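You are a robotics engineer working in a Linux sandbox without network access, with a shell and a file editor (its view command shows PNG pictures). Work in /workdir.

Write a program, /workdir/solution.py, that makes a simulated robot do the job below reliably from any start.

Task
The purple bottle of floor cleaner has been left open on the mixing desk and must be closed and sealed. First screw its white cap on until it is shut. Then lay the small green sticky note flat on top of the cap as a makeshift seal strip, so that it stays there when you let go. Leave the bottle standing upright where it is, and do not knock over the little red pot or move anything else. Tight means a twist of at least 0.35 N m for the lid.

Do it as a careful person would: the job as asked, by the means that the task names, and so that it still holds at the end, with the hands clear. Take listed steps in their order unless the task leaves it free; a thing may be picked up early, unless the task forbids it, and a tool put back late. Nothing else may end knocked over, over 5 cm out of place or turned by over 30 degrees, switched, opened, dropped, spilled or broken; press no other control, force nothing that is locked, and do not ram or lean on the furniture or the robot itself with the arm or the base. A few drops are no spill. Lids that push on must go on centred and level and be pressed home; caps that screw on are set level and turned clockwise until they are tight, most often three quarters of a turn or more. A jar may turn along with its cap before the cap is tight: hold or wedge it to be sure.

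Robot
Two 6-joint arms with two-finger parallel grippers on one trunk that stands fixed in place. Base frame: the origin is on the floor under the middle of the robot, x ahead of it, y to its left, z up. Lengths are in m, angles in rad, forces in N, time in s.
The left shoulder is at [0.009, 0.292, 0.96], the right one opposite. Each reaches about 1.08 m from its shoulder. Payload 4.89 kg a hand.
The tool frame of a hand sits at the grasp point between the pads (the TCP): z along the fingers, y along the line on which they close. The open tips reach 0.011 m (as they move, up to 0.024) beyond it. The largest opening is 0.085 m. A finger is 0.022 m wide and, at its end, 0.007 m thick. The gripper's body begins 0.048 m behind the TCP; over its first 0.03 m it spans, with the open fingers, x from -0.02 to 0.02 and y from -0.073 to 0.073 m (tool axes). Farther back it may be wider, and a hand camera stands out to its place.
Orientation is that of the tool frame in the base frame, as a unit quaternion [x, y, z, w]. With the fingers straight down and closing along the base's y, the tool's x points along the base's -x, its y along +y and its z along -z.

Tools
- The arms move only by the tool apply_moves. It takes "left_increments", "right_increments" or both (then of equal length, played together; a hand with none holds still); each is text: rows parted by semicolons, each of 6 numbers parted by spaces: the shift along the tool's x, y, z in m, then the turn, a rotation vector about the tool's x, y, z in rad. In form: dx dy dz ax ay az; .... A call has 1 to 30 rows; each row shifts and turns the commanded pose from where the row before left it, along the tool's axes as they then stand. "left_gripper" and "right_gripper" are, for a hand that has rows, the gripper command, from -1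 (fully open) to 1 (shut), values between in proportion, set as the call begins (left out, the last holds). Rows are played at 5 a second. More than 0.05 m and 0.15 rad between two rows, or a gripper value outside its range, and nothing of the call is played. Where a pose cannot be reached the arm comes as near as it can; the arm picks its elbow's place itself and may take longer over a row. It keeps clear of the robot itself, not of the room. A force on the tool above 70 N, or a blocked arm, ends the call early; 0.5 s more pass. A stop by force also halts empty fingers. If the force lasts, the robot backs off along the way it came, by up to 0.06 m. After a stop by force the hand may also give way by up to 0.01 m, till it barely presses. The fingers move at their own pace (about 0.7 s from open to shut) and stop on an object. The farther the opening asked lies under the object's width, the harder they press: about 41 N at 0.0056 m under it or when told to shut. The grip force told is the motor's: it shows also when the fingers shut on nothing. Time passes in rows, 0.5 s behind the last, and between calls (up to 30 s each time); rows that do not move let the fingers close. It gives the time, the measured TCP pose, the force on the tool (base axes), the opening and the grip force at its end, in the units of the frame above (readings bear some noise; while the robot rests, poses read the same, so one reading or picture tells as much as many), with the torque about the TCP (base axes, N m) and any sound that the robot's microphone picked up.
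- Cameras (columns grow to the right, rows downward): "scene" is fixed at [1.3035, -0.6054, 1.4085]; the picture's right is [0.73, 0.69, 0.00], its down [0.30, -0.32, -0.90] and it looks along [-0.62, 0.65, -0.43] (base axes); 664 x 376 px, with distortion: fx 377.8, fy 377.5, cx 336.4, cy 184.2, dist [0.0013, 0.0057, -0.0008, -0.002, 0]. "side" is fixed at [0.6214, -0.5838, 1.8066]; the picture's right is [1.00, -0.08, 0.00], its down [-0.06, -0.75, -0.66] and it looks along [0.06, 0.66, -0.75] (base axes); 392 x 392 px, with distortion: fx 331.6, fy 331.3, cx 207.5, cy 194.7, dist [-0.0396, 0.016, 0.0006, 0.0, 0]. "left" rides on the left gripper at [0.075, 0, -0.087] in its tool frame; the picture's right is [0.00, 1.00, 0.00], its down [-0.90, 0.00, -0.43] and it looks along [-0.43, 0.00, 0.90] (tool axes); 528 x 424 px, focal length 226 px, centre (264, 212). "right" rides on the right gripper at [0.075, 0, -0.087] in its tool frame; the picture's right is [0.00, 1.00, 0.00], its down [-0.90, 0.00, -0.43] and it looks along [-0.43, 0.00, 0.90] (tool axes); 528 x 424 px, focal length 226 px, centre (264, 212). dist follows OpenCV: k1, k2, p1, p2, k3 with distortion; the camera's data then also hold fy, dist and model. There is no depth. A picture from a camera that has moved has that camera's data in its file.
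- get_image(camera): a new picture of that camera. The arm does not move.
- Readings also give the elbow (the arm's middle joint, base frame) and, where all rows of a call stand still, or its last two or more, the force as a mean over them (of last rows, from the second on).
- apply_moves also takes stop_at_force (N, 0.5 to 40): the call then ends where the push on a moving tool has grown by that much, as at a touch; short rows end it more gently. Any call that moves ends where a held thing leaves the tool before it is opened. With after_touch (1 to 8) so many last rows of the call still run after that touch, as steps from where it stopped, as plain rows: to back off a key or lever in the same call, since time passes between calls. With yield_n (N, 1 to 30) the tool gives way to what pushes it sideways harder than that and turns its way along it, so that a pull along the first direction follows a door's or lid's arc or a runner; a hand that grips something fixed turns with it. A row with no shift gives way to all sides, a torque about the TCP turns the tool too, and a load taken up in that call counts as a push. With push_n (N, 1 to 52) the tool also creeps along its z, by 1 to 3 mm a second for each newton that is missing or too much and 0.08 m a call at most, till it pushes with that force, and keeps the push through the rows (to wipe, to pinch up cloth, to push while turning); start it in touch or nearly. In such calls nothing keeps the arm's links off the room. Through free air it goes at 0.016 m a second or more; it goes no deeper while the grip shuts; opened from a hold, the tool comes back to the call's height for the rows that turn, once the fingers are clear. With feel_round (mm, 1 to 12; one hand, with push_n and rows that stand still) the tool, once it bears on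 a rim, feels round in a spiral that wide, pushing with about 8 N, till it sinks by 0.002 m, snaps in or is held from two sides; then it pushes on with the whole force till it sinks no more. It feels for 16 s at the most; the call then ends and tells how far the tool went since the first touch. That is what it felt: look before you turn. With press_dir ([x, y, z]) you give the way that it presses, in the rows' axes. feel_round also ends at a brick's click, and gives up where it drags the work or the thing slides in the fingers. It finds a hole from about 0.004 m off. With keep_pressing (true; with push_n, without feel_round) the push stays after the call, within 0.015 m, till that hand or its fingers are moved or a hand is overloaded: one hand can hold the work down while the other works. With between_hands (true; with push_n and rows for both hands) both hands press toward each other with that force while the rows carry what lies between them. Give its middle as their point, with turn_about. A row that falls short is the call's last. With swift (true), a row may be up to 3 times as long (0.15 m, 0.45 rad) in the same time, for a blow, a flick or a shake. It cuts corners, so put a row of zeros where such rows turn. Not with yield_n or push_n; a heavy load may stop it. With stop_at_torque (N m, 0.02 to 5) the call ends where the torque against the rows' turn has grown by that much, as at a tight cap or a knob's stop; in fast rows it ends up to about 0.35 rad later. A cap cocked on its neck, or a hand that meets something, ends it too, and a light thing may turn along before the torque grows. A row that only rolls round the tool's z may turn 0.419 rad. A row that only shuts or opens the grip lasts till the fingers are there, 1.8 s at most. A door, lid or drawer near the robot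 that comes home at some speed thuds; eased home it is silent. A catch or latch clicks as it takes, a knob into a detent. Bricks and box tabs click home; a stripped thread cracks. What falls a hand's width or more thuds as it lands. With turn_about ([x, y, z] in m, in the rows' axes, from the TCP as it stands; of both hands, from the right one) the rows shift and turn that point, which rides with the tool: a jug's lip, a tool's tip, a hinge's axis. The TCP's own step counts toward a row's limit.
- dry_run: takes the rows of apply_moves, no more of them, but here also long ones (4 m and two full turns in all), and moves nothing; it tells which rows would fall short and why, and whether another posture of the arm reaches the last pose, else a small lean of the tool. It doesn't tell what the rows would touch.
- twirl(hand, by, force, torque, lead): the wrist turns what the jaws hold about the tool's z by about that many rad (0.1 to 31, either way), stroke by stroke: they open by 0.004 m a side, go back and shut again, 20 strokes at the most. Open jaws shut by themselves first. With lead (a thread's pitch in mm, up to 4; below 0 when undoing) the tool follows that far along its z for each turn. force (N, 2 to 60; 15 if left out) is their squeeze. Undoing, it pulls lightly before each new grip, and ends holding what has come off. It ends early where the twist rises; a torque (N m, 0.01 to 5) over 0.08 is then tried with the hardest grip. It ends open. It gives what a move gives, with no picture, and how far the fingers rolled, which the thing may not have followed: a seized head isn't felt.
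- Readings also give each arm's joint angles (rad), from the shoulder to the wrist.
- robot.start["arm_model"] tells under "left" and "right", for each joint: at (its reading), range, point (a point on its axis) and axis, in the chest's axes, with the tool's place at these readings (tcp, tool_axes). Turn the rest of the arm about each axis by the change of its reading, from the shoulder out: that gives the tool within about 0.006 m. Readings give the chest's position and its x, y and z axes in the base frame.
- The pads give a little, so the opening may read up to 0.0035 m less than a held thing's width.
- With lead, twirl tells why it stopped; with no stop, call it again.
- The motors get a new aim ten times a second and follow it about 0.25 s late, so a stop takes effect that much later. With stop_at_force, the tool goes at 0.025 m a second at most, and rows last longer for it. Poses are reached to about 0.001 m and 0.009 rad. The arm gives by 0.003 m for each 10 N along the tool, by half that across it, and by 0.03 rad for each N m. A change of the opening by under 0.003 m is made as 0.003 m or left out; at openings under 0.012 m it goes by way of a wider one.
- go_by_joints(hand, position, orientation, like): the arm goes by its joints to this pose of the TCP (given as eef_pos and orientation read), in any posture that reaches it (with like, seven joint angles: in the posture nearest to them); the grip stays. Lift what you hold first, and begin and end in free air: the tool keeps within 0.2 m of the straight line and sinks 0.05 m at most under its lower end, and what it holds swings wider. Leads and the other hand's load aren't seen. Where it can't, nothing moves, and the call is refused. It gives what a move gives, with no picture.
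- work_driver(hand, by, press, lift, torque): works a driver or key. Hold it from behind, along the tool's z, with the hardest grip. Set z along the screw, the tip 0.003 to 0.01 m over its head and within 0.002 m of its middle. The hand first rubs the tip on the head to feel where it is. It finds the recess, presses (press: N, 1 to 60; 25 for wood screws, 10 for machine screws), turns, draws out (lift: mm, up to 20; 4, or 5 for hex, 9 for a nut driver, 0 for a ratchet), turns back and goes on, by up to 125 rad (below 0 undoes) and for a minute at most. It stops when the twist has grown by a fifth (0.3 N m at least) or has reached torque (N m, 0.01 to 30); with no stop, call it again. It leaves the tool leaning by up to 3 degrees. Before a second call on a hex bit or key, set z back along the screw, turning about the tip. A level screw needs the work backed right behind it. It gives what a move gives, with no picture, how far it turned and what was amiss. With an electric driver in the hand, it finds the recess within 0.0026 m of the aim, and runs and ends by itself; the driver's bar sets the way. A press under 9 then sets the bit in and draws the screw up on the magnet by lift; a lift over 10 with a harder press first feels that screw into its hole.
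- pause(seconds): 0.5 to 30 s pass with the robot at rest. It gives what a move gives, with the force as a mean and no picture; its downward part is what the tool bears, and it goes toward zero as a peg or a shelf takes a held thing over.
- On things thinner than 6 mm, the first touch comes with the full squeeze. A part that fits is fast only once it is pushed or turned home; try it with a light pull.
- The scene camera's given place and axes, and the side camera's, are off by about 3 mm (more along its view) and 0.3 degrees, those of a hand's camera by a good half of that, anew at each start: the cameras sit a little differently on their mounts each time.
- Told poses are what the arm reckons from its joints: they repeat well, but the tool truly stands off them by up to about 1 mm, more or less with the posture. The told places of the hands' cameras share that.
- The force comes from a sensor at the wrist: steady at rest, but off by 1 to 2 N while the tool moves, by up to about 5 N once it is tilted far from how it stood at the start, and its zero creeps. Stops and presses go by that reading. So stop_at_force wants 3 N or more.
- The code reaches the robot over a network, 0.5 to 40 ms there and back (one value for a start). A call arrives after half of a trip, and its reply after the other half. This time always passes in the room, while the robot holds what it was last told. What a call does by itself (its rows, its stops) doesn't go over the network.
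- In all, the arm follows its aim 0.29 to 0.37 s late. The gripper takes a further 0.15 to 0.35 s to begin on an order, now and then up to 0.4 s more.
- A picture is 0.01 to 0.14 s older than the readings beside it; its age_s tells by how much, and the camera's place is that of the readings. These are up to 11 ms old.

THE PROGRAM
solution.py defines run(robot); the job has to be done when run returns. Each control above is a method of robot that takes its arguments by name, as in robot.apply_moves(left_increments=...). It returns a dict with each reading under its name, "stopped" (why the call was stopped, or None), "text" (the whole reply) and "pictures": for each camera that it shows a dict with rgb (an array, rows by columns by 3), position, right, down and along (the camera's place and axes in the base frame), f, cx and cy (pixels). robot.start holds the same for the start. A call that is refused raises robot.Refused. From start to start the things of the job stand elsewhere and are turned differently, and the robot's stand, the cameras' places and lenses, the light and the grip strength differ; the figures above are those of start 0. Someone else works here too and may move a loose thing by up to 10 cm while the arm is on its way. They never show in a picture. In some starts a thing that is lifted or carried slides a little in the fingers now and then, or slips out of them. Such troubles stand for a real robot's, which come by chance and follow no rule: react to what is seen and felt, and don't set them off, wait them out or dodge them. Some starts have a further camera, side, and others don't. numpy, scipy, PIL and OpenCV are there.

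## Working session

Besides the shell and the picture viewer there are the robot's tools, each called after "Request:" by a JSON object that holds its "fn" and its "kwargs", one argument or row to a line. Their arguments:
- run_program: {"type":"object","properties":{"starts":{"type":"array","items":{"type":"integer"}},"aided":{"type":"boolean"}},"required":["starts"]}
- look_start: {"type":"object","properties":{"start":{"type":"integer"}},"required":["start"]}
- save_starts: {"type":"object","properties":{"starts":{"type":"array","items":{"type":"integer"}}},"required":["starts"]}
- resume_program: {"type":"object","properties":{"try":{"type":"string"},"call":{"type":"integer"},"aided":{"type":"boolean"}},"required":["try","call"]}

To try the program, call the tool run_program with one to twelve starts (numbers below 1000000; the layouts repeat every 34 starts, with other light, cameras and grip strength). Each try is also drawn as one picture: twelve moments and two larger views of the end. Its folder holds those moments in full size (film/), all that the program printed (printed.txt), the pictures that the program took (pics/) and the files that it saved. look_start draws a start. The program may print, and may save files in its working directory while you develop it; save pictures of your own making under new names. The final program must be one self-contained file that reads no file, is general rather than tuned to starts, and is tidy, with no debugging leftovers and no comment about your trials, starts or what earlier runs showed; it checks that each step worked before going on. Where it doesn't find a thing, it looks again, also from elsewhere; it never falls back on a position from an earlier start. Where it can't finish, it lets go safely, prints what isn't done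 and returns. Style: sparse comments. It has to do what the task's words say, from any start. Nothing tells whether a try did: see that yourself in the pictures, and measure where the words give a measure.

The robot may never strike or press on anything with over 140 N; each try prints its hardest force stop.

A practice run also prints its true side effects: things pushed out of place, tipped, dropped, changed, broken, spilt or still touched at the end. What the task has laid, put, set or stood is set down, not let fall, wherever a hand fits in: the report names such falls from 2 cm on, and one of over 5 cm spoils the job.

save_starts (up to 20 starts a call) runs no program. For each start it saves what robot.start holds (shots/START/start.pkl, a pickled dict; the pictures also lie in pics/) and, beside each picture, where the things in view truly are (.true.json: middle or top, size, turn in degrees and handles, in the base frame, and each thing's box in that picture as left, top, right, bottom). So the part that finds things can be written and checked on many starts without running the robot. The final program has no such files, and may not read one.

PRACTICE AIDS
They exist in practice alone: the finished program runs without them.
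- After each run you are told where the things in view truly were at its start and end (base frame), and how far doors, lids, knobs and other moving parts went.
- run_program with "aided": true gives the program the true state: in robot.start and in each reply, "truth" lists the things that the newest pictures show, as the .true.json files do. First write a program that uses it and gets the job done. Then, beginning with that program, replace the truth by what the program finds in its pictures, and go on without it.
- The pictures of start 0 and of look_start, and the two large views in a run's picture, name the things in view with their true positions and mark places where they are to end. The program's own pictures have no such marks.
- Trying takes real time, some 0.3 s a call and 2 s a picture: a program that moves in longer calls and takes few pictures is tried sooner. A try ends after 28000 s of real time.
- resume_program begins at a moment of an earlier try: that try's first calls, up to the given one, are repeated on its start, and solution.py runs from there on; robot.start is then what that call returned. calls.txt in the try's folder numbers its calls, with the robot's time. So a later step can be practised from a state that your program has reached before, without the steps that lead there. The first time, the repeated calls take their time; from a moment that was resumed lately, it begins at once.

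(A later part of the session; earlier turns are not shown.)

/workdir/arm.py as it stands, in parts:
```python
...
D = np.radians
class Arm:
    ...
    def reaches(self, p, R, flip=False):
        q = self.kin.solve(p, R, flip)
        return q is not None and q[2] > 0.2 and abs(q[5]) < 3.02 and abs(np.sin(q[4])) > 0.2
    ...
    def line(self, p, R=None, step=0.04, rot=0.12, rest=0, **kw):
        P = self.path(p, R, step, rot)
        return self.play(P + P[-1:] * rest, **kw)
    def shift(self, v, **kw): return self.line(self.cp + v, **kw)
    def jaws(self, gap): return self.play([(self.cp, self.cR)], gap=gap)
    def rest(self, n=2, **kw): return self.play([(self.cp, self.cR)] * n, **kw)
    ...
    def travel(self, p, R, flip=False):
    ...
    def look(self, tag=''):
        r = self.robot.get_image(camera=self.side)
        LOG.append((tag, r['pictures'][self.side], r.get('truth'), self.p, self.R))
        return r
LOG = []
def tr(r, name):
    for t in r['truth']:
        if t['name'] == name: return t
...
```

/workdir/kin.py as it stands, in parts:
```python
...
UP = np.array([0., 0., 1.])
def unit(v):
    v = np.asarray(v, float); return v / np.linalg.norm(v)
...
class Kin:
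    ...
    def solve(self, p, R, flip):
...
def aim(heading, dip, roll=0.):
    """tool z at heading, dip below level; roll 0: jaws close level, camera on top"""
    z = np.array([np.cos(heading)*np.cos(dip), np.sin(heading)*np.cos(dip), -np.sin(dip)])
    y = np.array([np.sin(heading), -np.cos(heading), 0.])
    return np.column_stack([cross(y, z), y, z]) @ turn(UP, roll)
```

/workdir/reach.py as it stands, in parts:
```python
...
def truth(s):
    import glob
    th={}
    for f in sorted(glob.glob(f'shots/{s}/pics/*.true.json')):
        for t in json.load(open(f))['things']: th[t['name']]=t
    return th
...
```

```bash
cd /workdir; ls; cat kin.py; cat arm.py
```

```text
arm.py
crop.py
e1.py
e2.py
e3.py
e4.py
e5.py
e6.py
e7.py
e8.py
e9.py
kin.py
mont.py
pics
prof.py
reach.py
reach2.py
reach3.py
reach4.py
rot.py
runs
sheet.py
shots
solution.py
start0
t1.py
tab.py
v
zoom.py
import numpy as np
from scipy.spatial.transform import Rotation as Rot
UP = np.array([0., 0., 1.])
def unit(v):
    v = np.asarray(v, float); return v / np.linalg.norm(v)
def cross(a, b):
    return np.array([a[1]*b[2]-a[2]*b[1], a[2]*b[0]-a[0]*b[2], a[0]*b[1]-a[1]*b[0]])
def turn(axis, angle):
    x, y, z = axis
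    k = np.array([[0, -z, y], [z, 0, -x], [-y, x, 0]])
    return np.eye(3) + np.sin(angle) * k + (1 - np.cos(angle)) * k @ k
def angle_about(axis, a, b):
    return np.arctan2(axis @ cross(a, b), a @ b - (a @ axis) * (b @ axis))
class Kin:
    def __init__(self, start, side):
        m = start['arm_model'][side]
        C = np.array(start['chest axes']).T; o = np.array(start['chest position'])
        k = [0, 1, 3, 4, 5, 6]
        self.q0 = np.array(m['at'])[k]; self.lim = np.array(m['range'])[k]
        self.pt = np.array(m['point'])[k] @ C.T + o
        self.ax = np.array([unit(a) for a in np.array(m['axis'])[k] @ C.T])
        self.p0 = C @ m['tcp'] + o
        self.R0 = Rot.from_matrix(C @ np.array(m['tool_axes']).T).as_matrix()
        z, n = self.R0[:, 2], self.ax[1]
        self.tool = (self.p0 - self.pt[4]) @ z
        w2 = self.p0 - self.tool * z
        self.wrist = (w2 - self.pt[4]) @ self.ax[4]
        self.offset = (w2 - self.pt[0]) @ n
        flat = lambda v: v - (v @ n) * n
        self.upper, self.fore = flat(self.pt[2] - self.pt[1]), flat(self.pt[3] - self.pt[2])
    def chain(self, q):
        R, t, pts = np.eye(3), np.zeros(3), []
        for a, p, d in zip(self.ax, self.pt, q - self.q0):
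            pts.append(R @ p + t)
            r = turn(a, d)
            t = t + R @ (p - r @ p); R = R @ r
        return R @ self.p0 + t, R @ self.R0, np.array(pts)
    def solve(self, p, R, flip):
        z = R[:, 2]; w2 = p - self.tool * z; v = w2 - self.pt[0]
        r = np.hypot(v[0], v[1])
        if r < abs(self.offset) + 0.05: return None
        h = np.arctan2(v[1], v[0]) + np.arccos(self.offset / r)
        n = np.array([np.cos(h), np.sin(h), 0.])
        d = np.zeros(6)
        d[0] = angle_about(self.ax[0], self.ax[1], n)
        R1 = turn(self.ax[0], d[0])
        c = cross(n, z)
        if np.linalg.norm(c) < 1e-3: return None
        a5 = unit(c) * np.sign(cross(self.ax[1], self.R0[:, 2]) @ self.ax[4]) * (-1 if flip else 1)
        n0 = self.ax[1]
        w1 = R1.T @ (w2 - self.wrist * a5 - self.pt[0]); w1 -= (w1 @ n0) * n0
        l1, l2 = np.linalg.norm(self.upper), np.linalg.norm(self.fore)
        c = (w1 @ w1 - l1**2 - l2**2) / (2 * l1 * l2)
        if abs(c) > 1: return None
        d[2] = np.arccos(c) - angle_about(n0, self.upper, self.fore)
        d[1] = angle_about(n0, self.upper + turn(n0, d[2]) @ self.fore, w1)
        R3 = R1 @ turn(n0, d[1] + d[2])
        d[3] = angle_about(self.ax[3], self.ax[4], R3.T @ a5)
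        R4 = R3 @ turn(self.ax[3], d[3])
        d[4] = angle_about(self.ax[4], self.R0[:, 2], R4.T @ z)
        R5 = R4 @ turn(self.ax[4], d[4])
        d[5] = angle_about(self.ax[5], self.R0[:, 0], R5.T @ R[:, 0])
        mid = self.lim.mean(1)
        q = (self.q0 + d - mid + np.pi) % (2 * np.pi) - np.pi + mid
        return q if np.all((q > self.lim[:, 0]) & (q < self.lim[:, 1])) else None
def aim(heading, dip, roll=0.):
    """tool z at heading, dip below level; roll 0: jaws close level, camera on top"""
    z = np.array([np.cos(heading)*np.cos(dip), np.sin(heading)*np.cos(dip), -np.sin(dip)])
    y = np.array([np.sin(heading), -np.cos(heading), 0.])
    return np.column_stack([cross(y, z), y, z]) @ turn(UP, roll)
import time, pickle, cv2
D = np.radians
class Arm:
    def __init__(self, robot, side):
        self.robot, self.side, self.kin = robot, side, Kin(robot.start, side)
        self.read(robot.start); self.cp, self.cR = self.p, self.R
        self.home = self.p, self.R
    def read(self, r):
        s = self.side; self.last = r
        self.p = np.array(r[s + '_eef_pos']); self.R = Rot.from_quat(r[s + '_orientation']).as_matrix()
        self.F = np.array(r.get(s + '_mean force', r[s + '_ft_force'])); self.T = np.array(r[s + '_ft_torque'])
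        self.gap = r[s + '_finger_gap']; self.q = np.array(r[s + '_joint angles'])[[0, 1, 3, 4, 5, 6]]
        return r
    def reaches(self, p, R, flip=False):
        q = self.kin.solve(p, R, flip)
        return q is not None and q[2] > 0.2 and abs(q[5]) < 3.02 and abs(np.sin(q[4])) > 0.2
    def play(self, poses, gap=None, **kw):
        if gap is not None: kw[self.side + '_gripper'] = float(np.clip(1 - gap / 0.0425, -1, 1))
        for i in range(0, len(poses), 30):
            rows, p, R = [], self.cp, self.cR
            for p1, R1 in poses[i:i + 30]:
                rows.append(np.r_[R.T @ (p1 - p), Rot.from_matrix(R.T @ R1).as_rotvec()]); p, R = p1, R1
            kw[self.side + '_increments'] = '; '.join(' '.join('%.6f' % v for v in r) for r in rows)
            r = self.read(self.robot.apply_moves(**kw))
            if r['stopped'] or any('out of reach' in k for k in r):
                self.cp, self.cR = self.p, self.R
                return False
            self.cp, self.cR = p, R
        return True
    def path(self, p, R=None, step=0.04, rot=0.12):
        R = self.cR if R is None else R
        w = Rot.from_matrix(self.cR.T @ R).as_rotvec()
        n = int(max(1, np.ceil(np.linalg.norm(p - self.cp) / step), np.ceil(np.linalg.norm(w) / rot)))
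        return [(self.cp + (p - self.cp) * i / n, self.cR @ Rot.from_rotvec(w * i / n).as_matrix()) for i in range(1, n + 1)]
    def line(self, p, R=None, step=0.04, rot=0.12, rest=0, **kw):
        P = self.path(p, R, step, rot)
        return self.play(P + P[-1:] * rest, **kw)
    def shift(self, v, **kw): return self.line(self.cp + v, **kw)
    def jaws(self, gap): return self.play([(self.cp, self.cR)], gap=gap)
    def rest(self, n=2, **kw): return self.play([(self.cp, self.cR)] * n, **kw)
    def swing(self, c, axis, angle, n, shift=np.zeros(3), rest=0, **kw):
        P = [(c + turn(axis, angle * i / n) @ (self.cp - c) + shift * i / n, turn(axis, angle * i / n) @ self.cR) for i in range(1, n + 1)]
        return self.play(P + P[-1:] * rest, **kw)
    def travel(self, p, R, flip=False):
        q = self.q
        for p1, R1 in self.path(p, R):
            q1 = self.kin.solve(p1, R1, flip)
            if q1 is None or np.abs(q1 - q).max() > 0.5: break
            q = q1
        else:
            return self.line(p, R)
        print('by joints', self.side)
        q = self.kin.solve(p, R, flip)
        self.read(self.robot.go_by_joints(hand=self.side, position=[float(v) for v in p], orientation=[float(v) for v in Rot.from_matrix(R).as_quat()], like=[float(v) for v in np.insert(q, 2, 0)]))
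        self.cp, self.cR = p, R
    def look(self, tag=''):
        r = self.robot.get_image(camera=self.side)
        LOG.append((tag, r['pictures'][self.side], r.get('truth'), self.p, self.R))
        return r
LOG = []
def tr(r, name):
    for t in r['truth']:
        if t['name'] == name: return t
def state(robot, names=('lid','cleaner bottle'), cam='scene'):
    r = robot.get_image(camera=cam)
    o = [t and (t['centre'], t['yaw'], t['tilt']) for t in [tr(r,n) for n in names]]
    print('      ', o); return o
Arm.show = lambda s, tag: print(tag, s.last['time_s'], 'p', s.p, 'e', ((s.p-s.cp)*1000).round(1), 'h %.1f dip %.1f' % (np.degrees(np.arctan2(s.R[1,2], s.R[0,2])), np.degrees(np.arcsin(-s.R[2,2]))), 'F', s.F, 'T', s.T, 'gap', s.gap, s.last[s.side+'_gripper_force'], (s.last['stopped'] or '')[:70], {k: v for k, v in s.last.items() if k not in s.robot.start and k != 'truth' and 'allow' not in k and 'mean' not in k and 'stopped' not in k} or '')
np.set_printoptions(precision=4, suppress=True)
```

```bash
cd /workdir; cat e7.py; echo ------; cat e9.py; echo -----; cat reach.py; cat prof.py; cat sheet.py zoom.py
```

```text
def run(robot):
    try: job(robot)
    finally: pickle.dump(LOG, open('log.pkl', 'wb'))
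def job(robot):
    A = Arm(robot, 'right'); L = Arm(robot, 'left')
    cap = np.array(tr(robot.start, 'lid')['centre']); bot = np.array(tr(robot.start, 'cleaner bottle')['centre'])
    rng = np.random.default_rng(int(bot[0] * 1000))
    def get(r, name, old):
        t = tr(r, name); return old if t is None else np.array(t['centre'])
    for k in range(3):
        rim = bot + UP * 0.109
        hl = np.arctan2(*(rim - L.kin.pt[0])[1::-1]) - D(8)
        R = aim(hl, D(17), np.pi); z = R[:, 2]
        p = rim - UP * 0.036 - 0.004 * z
        if k == 0: L.travel(p - 0.15 * z + UP * 0.12, R)
        L.line(p - 0.15 * z + UP * 0.05, R); L.look('neck far')
        L.line(p - 0.08 * z + UP * 0.02, R); b = get(L.look('neck near'), 'cleaner bottle', bot)
        moved = np.linalg.norm(b - bot) > 0.003; bot = b
        if not moved: break
        print('bottle moved')
    L.line(p - 0.05 * z); L.line(p, step=0.01, stop_at_force=5); L.jaws(0); L.jaws(L.gap)
    L.rest(10, push_n=20, press_dir=[float(v) for v in -L.cR[2]], keep_pressing=True); L.show('hold')
    dip = D(28)
    for k in range(4):
        away = np.arctan2(*(cap - bot)[1::-1])
        hs = [h for h in range(-20, 76) if all(A.reaches(cap + UP * u - d * aim(D(h), dip)[:, 2], aim(D(h), dip)) for u, d in [(0, 0), (0.3, 0.14)]) and A.kin.solve(cap, aim(D(h), dip), False)[5] > 0]
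        h = min(hs[3:-3], key=lambda h: abs(D(h) - away - D(90)))
        R = aim(D(h), dip); z = R[:, 2]
        p = cap + UP * 0.007 - 0.008 * z
        A.travel(p - 0.13 * z + UP * 0.25, R)
        A.line(p - 0.13 * z + UP * 0.02, R, gap=0.065); A.look('cap far')
        A.line(p - 0.05 * z, R); c = get(A.look('cap near'), 'lid', cap)
        moved = np.linalg.norm(c - cap) > 0.003; cap = c
        if moved: print('cap moved'); continue
        A.line(p, R, step=0.015); A.jaws(0); A.look('cap held')
        hs = [h for h in range(int(np.degrees(hl)) + 58, 100) if A.reaches(rim + UP * 0.02 - 0.008 * aim(D(h), dip)[:, 2], aim(D(h), dip)) and A.kin.solve(rim, aim(D(h), dip), False)[5] > 0]
        h0 = min(hs[-1], hs[0] + 55); h1 = max(hs[0], h0 - 45); print('range', hs[0], hs[-1], h1, h0)
        Rb = aim(D(h0), dip); u = unit(np.r_[Rb[:2, 2], 0])
        ok = A.line(p + UP * 0.05, R, step=0.02) and A.line(np.r_[A.cp[:2], rim[2] + 0.05] - z * 0.03) and A.line(rim + UP * 0.05 - u * 0.13, Rb) and A.line(rim - UP * 0.01 - u * 0.13, Rb)
        if ok: A.look('neck far'); ok = A.line(rim - u * 0.08, Rb)
        if ok: r = A.look('neck near'); ok = A.line(rim + UP * 0.04 - u * 0.06) 
        if ok and A.gap > 0.03: break
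        A.show('lost'); A.shift(UP * 0.05 - 0.05 * u)
        cap = get(robot.get_image(camera='scene'), 'lid', cap); state(robot)
    inhand = get(r, 'lid', None) - LOG[-1][3]; bot = get(r, 'cleaner bottle', bot); rim = bot + UP * 0.109
    print('inhand', A.R.T @ inhand, tr(r, 'lid')['tilt'])
    a = rng.uniform(0, 6.28); err = 0.002 * np.array([np.cos(a), np.sin(a), 0])
    A.line(rim + UP * 0.035 - inhand + err, step=0.02, rest=2); F0 = A.F
    A.shift(-UP * 0.032, step=0.003, stop_at_force=5)
    if A.p[2] + inhand[2] > rim[2] + 0.014:
        A.rest(3, push_n=10, feel_round=5, press_dir=[float(v) for v in -A.cR[2]]); print('felt', A.last.get('the right tool went since the first touch'))
    A.jaws(0.055); r = A.look('cap on'); c = get(r, 'lid', None); print(c, tr(r, 'lid')['tilt'])
    total = 0
    pose = lambda h, dz=0: (c + UP * (0.0075 - dz) - 0.008 * aim(D(h), dip)[:, 2], aim(D(h), dip))
    A.line(*pose(h0), rest=2); b0 = A.F, A.T
    A.swing(c, UP, D(h1 - h0), 7, rest=2); b1 = A.F, A.T; A.look('cap on h1'); print('base', b0, b1)
    for k in range(25):
        A.play([pose(h) for h in np.linspace(h1, h0, 8)[1:]]); c = get(A.look('cap on'), 'lid', None); A.line(*pose(h0)); A.jaws(0); h = h0; tz = 0
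        while h > h1:
            d = min(h - h1, 10 if tz < 0.15 else 4); total += d
            if not A.play([pose(h - d * i / 3, 0.002) for i in (1, 2, 3, 3)]): A.show('STOP'); return
            h -= d
            w = (h0 - h) / (h0 - h1); F = A.F - (1 - w) * b0[0] - w * b1[0]
            tz = (A.T - (1 - w) * b0[1] - w * b1[1] + cross(A.p - c, F))[2]
            print('%d:%.2f' % (total, tz), end=' ')
            if tz > 0.7 or total > 310: break
        print('F', F.round(1), 'z %.4f' % A.p[2], 'L', A.last['left_eef_pos'], A.last['left_ft_torque'][2])
        A.jaws(0.055)
        if tz > 0.7 or total > 310: break
    state(robot)
    A.line(A.cp - 0.1 * A.cR[:, 2] + UP * 0.02); A.look('cap done'); A.line(A.cp + UP * 0.1); A.travel(*A.home)
    L.read(A.last); L.cp, L.cR = L.p, L.R
    L.shift(UP * 0.008, gap=0.085); L.shift(-0.09 * L.cR[:, 2]); L.look('cap side'); L.shift(UP * 0.15 - 0.05 * L.cR[:, 2]); L.travel(*L.home)
------
def run(robot):
    L = Arm(robot, 'left'); A = Arm(robot, 'right')
    t = tr(robot.start, 'sticky note'); n = np.array(t['centre']); yaw = t['yaw']
    dip, dz = 20, 0
    nm = ('sticky note', 'earplug pot')
    R = aim(D(45), D(25), np.pi); v = unit(np.r_[R[:2, 2], 0])
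    A.travel(n - 0.2 * v + UP * 0.2, R); A.line(n - 0.1 * v + UP * 0.037 + np.array([0.02, -0.02, 0]), R)
    h = D(yaw + 35); R = aim(h, D(dip), -np.pi / 2); z = R[:, 2]; u = unit(np.r_[z[:2], 0]); M = np.array([u, cross(UP, u), UP])
    def st(tag):
        r = robot.get_image(camera='right')
        o = [t and ((M @ (np.array(t['centre']) - n) * 1000).round().astype(int).tolist(), t['yaw'], t['tilt']) for t in [tr(r, k) for k in nm]]
        print(tag, 'F', (M @ (L.F - F0)).round(1), 'gap', L.gap, o); return [np.array(tr(r, k)['centre']) for k in nm]
    p = n - 0.0175 * u + UP * dz / 1000 - 0.024 * z
    L.travel(p - 0.15 * u + UP * 0.3, R, True)
    L.line(p - 0.08 * z + UP * 0.02, R, gap=0.02)
    L.line(p - 0.03 * u); L.line(p, step=0.005, rest=2); F0 = L.F
    L.jaws(0); L.rest(); st('shut')
    L.shift(-0.012 * u + 0.004 * UP, step=0.007, rest=2); st('drag')
    L.shift(0.008 * UP, rest=2); st('lift')
    L.shift(0.008 * UP, rest=2); a, b = st('high')
    L.shift(np.r_[(b - a)[:2], 0]); top = L.cp
    for d in (12, 14, 16, 18, 20, 22):
        L.line(top - UP * d / 1000, step=0.004, rest=10); st('down %d' % d)
        L.line(top - UP * 0.007, step=0.002, rest=2); a, b = st('   up')
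        if b[2] > n[2] - 0.0235: break
-----
import pickle,json,numpy as np
from kin import *
def truth(s):
    import glob
    th={}
    for f in sorted(glob.glob(f'shots/{s}/pics/*.true.json')):
        for t in json.load(open(f))['things']: th[t['name']]=t
    return th
if __name__=='__main__':
  d=pickle.load(open('shots/0/start.pkl','rb'))
  for side in ['left','right']:
    K=Kin(d,side); print(K.tool,K.wrist,K.offset,np.linalg.norm(K.upper),np.linalg.norm(K.fore))
    print(K.solve(K.p0,K.R0,False),K.solve(K.p0,K.R0,True),K.q0)
    R=aim(0.3,0.5,1.0);p=np.array([0.8,0.1,1.0])
    for fl in (0,1):
        q=K.solve(p,R,fl); 
        if q is not None: a,b,_=K.chain(q); print(q,a-p,np.abs(b-R).max())
  print(aim(0,0.5))
  for s in range(34):
    d=pickle.load(open(f'shots/{s}/start.pkl','rb'));T=truth(s)
    b=np.array(T['cleaner bottle']['centre']);b[2]=1.09
    c=np.array(T['lid']['centre']);c[2]=0.858
    out=f'{s:2d} '
    for side,tgt in [('right',c),('right',b),('left',b)]:
        K=Kin(d,side); out+='|'
        for dip in [15,25,35,45,60,90]:
            ok=[]
            for h in range(-100,141,4):
                R=aim(np.radians(h),np.radians(dip)); q=K.solve(tgt-0.008*R[:,2],R,False)
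                if q is not None and q[2]>0.25: ok.append(h)
            out+= f' {ok[0]:4d},{ok[-1]:3d}' if ok else '     -   '
    print(out)
import cv2,json,numpy as np
def load(f):
    c=json.load(open(f[:-4]+'.json')); c={k:(np.array(v) if isinstance(v,list) else v) for k,v in c.items()}; c['rgb']=cv2.imread(f)[...,::-1].copy(); return c
def proj(c,P):
    d=P-c['position']; z=d@c['along']; return np.stack([c['cx']+c['f']*(d@c['right'])/z,c['cy']+c['f']*(d@c['down'])/z],-1)
if __name__=='__main__':
  out=[]
  for f,h in [('runs/012_start4/pics/003_right.png',84),('runs/012_start4/pics/009_left.png',-6)]:
    c=load(f); h=np.radians(h); v=np.array([np.sin(h),-np.cos(h),0])
    k=7
    xs=np.arange(-65*k,65*k)/k/1000; zs=1.105-np.arange(0,150*k)/k/1000
    P=np.array([0.805,0.083,0])+xs[None,:,None]*v+zs[:,None,None]*np.array([0,0,1.])
    uv=proj(c,P).astype(np.float32)-0.5
    im=cv2.remap(c['rgb'][...,::-1],uv[...,0],uv[...,1],cv2.INTER_CUBIC)
    im=(255*(im/255.)**0.7).astype(np.uint8)
    for x in range(-60,61,10): cv2.line(im,((x+65)*k,0),((x+65)*k,im.shape[0]),(0,255,0),1); cv2.putText(im,str(x),((x+65)*k+2,12),0,0.4,(0,255,255))
    for z in range(1100,950,-10): cv2.line(im,(0,(1105-z)*k),(im.shape[1],(1105-z)*k),(0,255,0),1); cv2.putText(im,str(z),(0,(1105-z)*k-2),0,0.45,(0,255,255))
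    out.append(im)
  cv2.imwrite('v/s.png',np.hstack(out))
import cv2,numpy as np,sys,glob,os
out=sys.argv[1]; cols=int(sys.argv[2]); fs=sys.argv[3:]
ims=[cv2.imread(f) for f in fs]; H=max(i.shape[0] for i in ims); W=max(i.shape[1] for i in ims)
L=[]
for f,im in zip(fs,ims):
    c=np.zeros((H,W,3),np.uint8); c[:im.shape[0],:im.shape[1]]=im; cv2.putText(c,'/'.join([f.split('/')[1],os.path.basename(f)]),(5,18),0,0.55,(0,255,255),2); L.append(c)
while len(L)%cols: L.append(L[0]*0)
cv2.imwrite(out,np.vstack([np.hstack(L[i:i+cols]) for i in range(0,len(L),cols)]))
import cv2,numpy as np,sys,os
out=sys.argv[1]; cols=int(sys.argv[2]); x0,y0,x1,y1,k=[int(v) for v in sys.argv[3].split(',')]; fs=sys.argv[4:]
L=[]
for f in fs:
    c=cv2.resize(cv2.imread(f)[y0:y1,x0:x1],None,fx=k,fy=k,interpolation=cv2.INTER_CUBIC); cv2.putText(c,'/'.join([f.split('/')[1],os.path.basename(f)]),(5,18),0,0.5,(0,255,255),1); L.append(c)
while len(L)%cols: L.append(L[0]*0)
cv2.imwrite(out,np.vstack([np.hstack(L[i:i+cols]) for i in range(0,len(L),cols)]))
```

```bash
cd /workdir; python sheet.py v/s.png 3 shots/0/pics/000_left.png shots/0/pics/000_right.png shots/0/pics/000_scene.png shots/6/pics/000_left.png shots/6/pics/000_right.png shots/6/pics/000_scene.png shots/27/pics/000_left.png shots/27/pics/000_right.png shots/27/pics/000_scene.png; ls shots/0/pics; cat shots/0/pics/000_left.true.json | head -c 2500; ls runs; ls runs/022_start2
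```

```text
000_left.json
000_left.png
000_left.true.json
000_right.json
000_right.png
000_right.true.json
000_scene.json
000_scene.png
000_scene.true.json
000_side.json
000_side.png
000_side.true.json
{"time_s": 0.0, "things": [{"name": "cleaner bottle", "centre": [0.987, 0.063, 0.968], "size": [0.1, 0.062, 0.248], "yaw": 92.0, "tilt": 0, "foot_top_z": [0.844, 1.092], "box": [215, 316, 251, 369]}, {"name": "sticky note", "centre": [0.806, 0.113, 0.894], "size": [0.046, 0.03, 0.0], "yaw": -45.0, "tilt": 0, "foot_top_z": [0.894, 0.894], "box": [241, 288, 258, 301]}, {"name": "lid", "centre": [1.032, -0.141, 0.853], "size": [0.04, 0.04, 0.024], "yaw": -45.0, "tilt": 0, "foot_top_z": [0.841, 0.865], "box": [176, 326, 189, 338]}]}003_start4
004_start4
005_start4
006_start4
007_start4
008_start4
009_start4
010_start4
011_start4
012_start4
013_start0
013_start2
013_start4
014_start4
015_start0
015_start2
016_start0
016_start2
016_start27
016_start30
017_start0
017_start28
017_start30
018_start0
018_start31
018_start4
019_start0
019_start31
019_start4
020_start2
021_start2
022_start2
022_start27
022_start30
calls.txt
film
film.png
log.pkl
pics
printed.txt
solution.py
```

View /workdir/v/s.png

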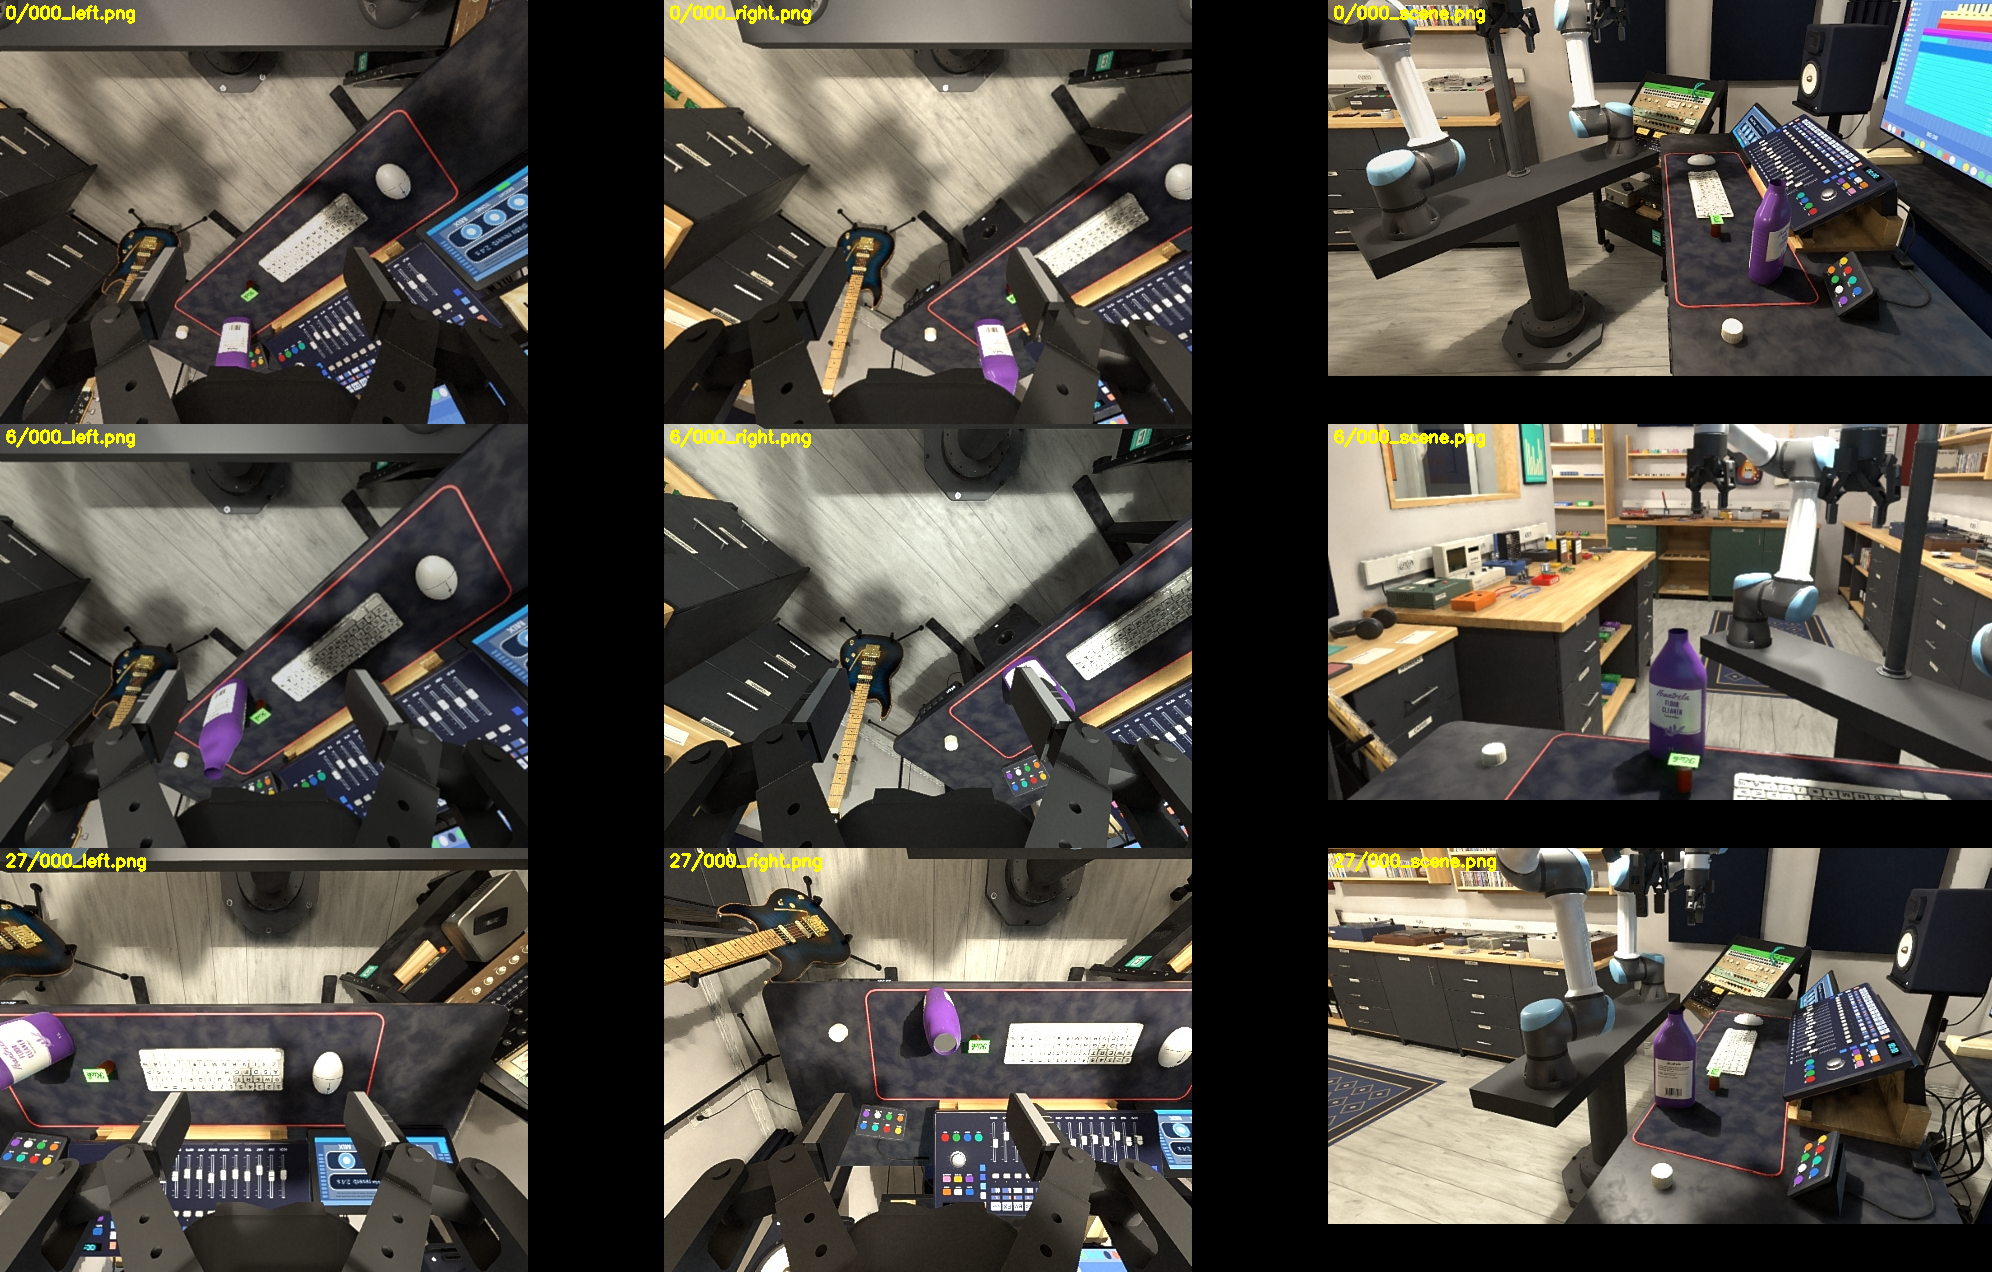

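```bash
cd /workdir; tail -3 runs/022_start2/calls.txt; tail -3 runs/022_start27/calls.txt; tail -2 runs/016_start0/calls.txt; tail -2 runs/016_start30/calls.txt; cat reach4.py; python - <<'E'
from reach import truth
import numpy as np
for s in range(34):
    T=truth(s); b=T['cleaner bottle']; n=T['sticky note']; c=T['lid']
    d=np.array(b['centre'][:2])-n['centre'][:2]
    print(s,b['centre'][:2],b['yaw'],n['centre'][:2],n['yaw'],c['centre'][:2],'%.3f %d'%(np.linalg.norm(d),np.degrees(np.arctan2(d[1],d[0]))))
E
```

```text
168 237.9 s get_image
169 239.6 s apply_moves
170 243.1 s apply_moves
123 167.7 s get_image
124 169.3 s apply_moves
125 173.1 s apply_moves
58 85.4 s apply_moves
59 89.0 s apply_moves
125 181.9 s apply_moves
126 185.0 s apply_moves
import pickle
from kin import *
from reach import truth
D=np.radians
def ok(K,p,R,f):
    q=K.solve(p,R,f); return q is not None and q[2]>0.2 and abs(q[5])<3.02 and abs(np.sin(q[4]))>0.15
def runs(hs):
    if not hs: return []
    o=[[hs[0],hs[0]]]
    for h in hs[1:]:
        if h==o[-1][1]+1: o[-1][1]=h
        else: o.append([h,h])
    return o
for s in [0,2,3,4,6,7,14,15,16,19,21,26,27,30,33]:
    d=pickle.load(open(f'shots/{s}/start.pkl','rb'));T=truth(s)
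    KR,KL=Kin(d,'right'),Kin(d,'left')
    b=np.array(T['cleaner bottle']['centre']); c=np.array(T['lid']['centre'])
    out=[]
    for dip in (28,20,12):
        out.append(runs([h for h in range(-60,130) if ok(KR,np.r_[b[:2],1.095]-0.008*aim(D(h),D(dip))[:,2],aim(D(h),D(dip)),False)]))
    cp=runs([h for h in range(-90,130) if ok(KR,c+UP*.007-0.008*aim(D(h),D(28))[:,2],aim(D(h),D(28)),False)])
    print(s,'plane %.0f'%np.degrees(np.arctan2(b[1]+.42,b[0]-.06)),out,'cap',cp)
print(KR.lim)
0 [0.987, 0.063] 92.0 [0.806, 0.113] -45.0 [1.032, -0.141] 0.188 -15
1 [0.871, 0.058] 61.0 [0.7, 0.148] -45.0 [0.926, -0.106] 0.193 -27
2 [1.015, 0.039] 40.0 [0.806, 0.113] -45.0 [1.032, -0.141] 0.222 -19
3 [0.804, 0.019] -143.0 [0.735, 0.113] -45.0 [0.962, -0.141] 0.117 -53
4 [0.805, 0.083] -6.0 [0.7, 0.148] -45.0 [0.926, -0.106] 0.123 -31
5 [0.897, -0.051] -115.0 [0.735, 0.113] -45.0 [0.962, -0.141] 0.231 -45
6 [0.689, 0.031] 127.0 [0.735, 0.113] -45.0 [0.962, -0.141] 0.094 -119
7 [0.895, 0.163] -146.0 [0.806, 0.113] -45.0 [1.032, -0.141] 0.102 29
8 [0.88, -0.034] 32.0 [0.735, 0.113] -45.0 [0.962, -0.141] 0.206 -45
9 [0.794, 0.025] 70.0 [0.735, 0.113] -45.0 [0.962, -0.141] 0.106 -56
10 [0.847, 0.003] -58.0 [0.735, 0.113] -45.0 [0.962, -0.141] 0.157 -44
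11 [0.721, 0.015] -71.0 [0.7, 0.149] -45.0 [0.926, -0.106] 0.136 -81
12 [0.858, -0.054] -68.0 [0.735, 0.113] -45.0 [0.962, -0.141] 0.207 -53
13 [0.795, 0.026] 52.0 [0.735, 0.113] -45.0 [0.962, -0.141] 0.106 -55
14 [0.81, 0.151] -56.0 [0.735, 0.113] -45.0 [0.962, -0.141] 0.084 26
15 [0.96, -0.057] -142.0 [0.806, 0.113] -45.0 [1.032, -0.141] 0.229 -47
16 [0.946, 0.102] 22.0 [0.771, 0.149] -45.0 [0.997, -0.106] 0.181 -15
17 [0.839, 0.11] -34.0 [0.771, 0.078] -45.0 [0.997, -0.176] 0.075 25
18 [0.91, 0.067] 156.0 [0.806, 0.113] -45.0 [1.032, -0.141] 0.114 -23
19 [0.858, -0.086] -123.0 [0.771, 0.078] -45.0 [0.997, -0.176] 0.186 -62
20 [0.8, 0.139] 135.0 [0.7, 0.148] -45.0 [0.926, -0.106] 0.100 -5
21 [0.892, 0.128] 99.0 [0.771, 0.149] -45.0 [0.997, -0.106] 0.123 -9
22 [0.805, -0.046] 155.0 [0.735, 0.113] -45.0 [0.962, -0.141] 0.174 -66
23 [0.91, -0.017] -110.0 [0.735, 0.113] -45.0 [0.962, -0.141] 0.218 -36
24 [0.898, 0.075] -10.0 [0.771, 0.078] -45.0 [0.997, -0.176] 0.127 -1
25 [0.893, 0.042] -84.0 [0.771, 0.078] -45.0 [0.997, -0.177] 0.127 -16
26 [0.806, -0.072] 47.0 [0.771, 0.078] -45.0 [0.997, -0.176] 0.154 -76
27 [0.472, -0.484] -168.0 [0.55, -0.39] -90.0 [0.53, -0.73] 0.122 -129
28 [0.832, -0.004] -45.0 [0.771, 0.078] -45.0 [0.997, -0.177] 0.102 -53
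29 [0.856, 0.006] 93.0 [0.771, 0.149] -45.0 [0.997, -0.106] 0.166 -59
30 [0.889, -0.109] 22.0 [0.771, 0.078] -45.0 [0.997, -0.176] 0.221 -57
31 [0.923, 0.063] -149.0 [0.7, 0.148] -45.0 [0.926, -0.106] 0.239 -20
32 [0.807, -0.005] -5.0 [0.735, 0.113] -45.0 [0.962, -0.141] 0.138 -58
33 [0.918, 0.075] -124.0 [0.7, 0.148] -45.0 [0.926, -0.106] 0.230 -18
```

```bash
cd /workdir; cat > e10.py <<'E'
def run(robot):
    try: job(robot)
    finally: pickle.dump(LOG, open('log.pkl', 'wb'))
def job(robot):
    L = Arm(robot, 'left'); A = Arm(robot, 'right')
    r = robot.get_image(camera='left'); r2 = robot.get_image(camera='scene')
    t = tr(r, 'sticky note') or tr(r2, 'sticky note'); n = np.array(t['centre']); yaw = t['yaw']
    c = np.array((tr(r2, 'lid') or tr(r, 'lid'))['centre'])
    nm = ('sticky note', 'earplug pot', 'lid')
    def st(tag, arm=A):
        r = arm.look(tag)
        print(tag, 'FL', L.F.round(1), 'gap', L.gap, [t and (t['centre'], t['yaw'], t['tilt']) for t in [tr(r, k) for k in nm]]); return r
    h = D(yaw); R = aim(h, D(21), -np.pi / 2); z = R[:, 2]; u = unit(np.r_[z[:2], 0])
    p = n - 0.0165 * u + UP * 0.002 - 0.024 * z
    L.travel(p - 0.15 * u + UP * 0.3, R, True)
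    L.line(p - 0.08 * z + UP * 0.04, R, gap=0.02); L.look('note far')
    hr = D(yaw + (85 if yaw > -60 else 70)); Rr = aim(hr, D(22)); zr = Rr[:, 2]; v = unit(np.r_[zr[:2], 0])
    pr = np.r_[n[:2], 0.859] + 0.008 * v - 0.022 * zr
    print('reach', A.reaches(pr, Rr), A.reaches(pr, Rr, True), A.kin.solve(pr, Rr, False))
    A.travel(pr - 0.12 * v + UP * 0.3, Rr)
    A.line(pr - 0.10 * v + UP * 0.06, Rr, gap=0.045); st('pot far')
    A.line(pr - 0.05 * v + UP * 0.005, Rr); st('pot near')
    A.line(pr, step=0.01, rest=2); A.show('at pot'); A.jaws(0.024); A.rest(); A.show('pot held'); st('pot held')
    L.line(p - 0.04 * u + UP * 0.015); L.look('note near')
    L.line(p - 0.02 * u); L.line(p, step=0.005, rest=2); st('at note')
    L.jaws(0); L.rest(); st('shut')
    for k in range(4):
        L.shift(0.005 * UP, rest=3); st('lift')
    L.shift(0.03 * UP - 0.02 * u, rest=3); st('high')
    A.jaws(0.045); A.shift(-0.06 * v + UP * 0.005, step=0.02); st('freed')
    A.shift(-0.06 * v + UP * 0.1); A.shift(UP * 0.15)
    top = c + UP * 0.012
    R2 = aim(h, D(8), -np.pi / 2); z2 = R2[:, 2]
    p2 = top - 0.0215 * u - 0.024 * z2
    print('reach', L.reaches(p2, R2, True))
    L.shift(UP * 0.2 - 0.03 * u); L.line(p2 + UP * 0.04, R2)
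    Rv = aim(hr, D(25), np.pi); A.travel(top - 0.09 * v + UP * 0.09, Rv); st('above')
    L.line(p2 + UP * 0.012, rest=2); st('low'); L.look('low')
    L.line(p2 + UP * 0.005, step=0.003, rest=2); st('low')
    L.line(p2 + UP * 0.001, step=0.003, rest=2); st('down'); L.look('down')
    L.jaws(0.015); L.rest(); st('open')
    L.shift(-0.03 * u, step=0.01, rest=2); st('away'); L.look('away')
    L.shift(-0.05 * u + UP * 0.05); st('away'); L.look('away')
E
cat kin.py arm.py e10.py > solution.py
```

```text
(no output)
```

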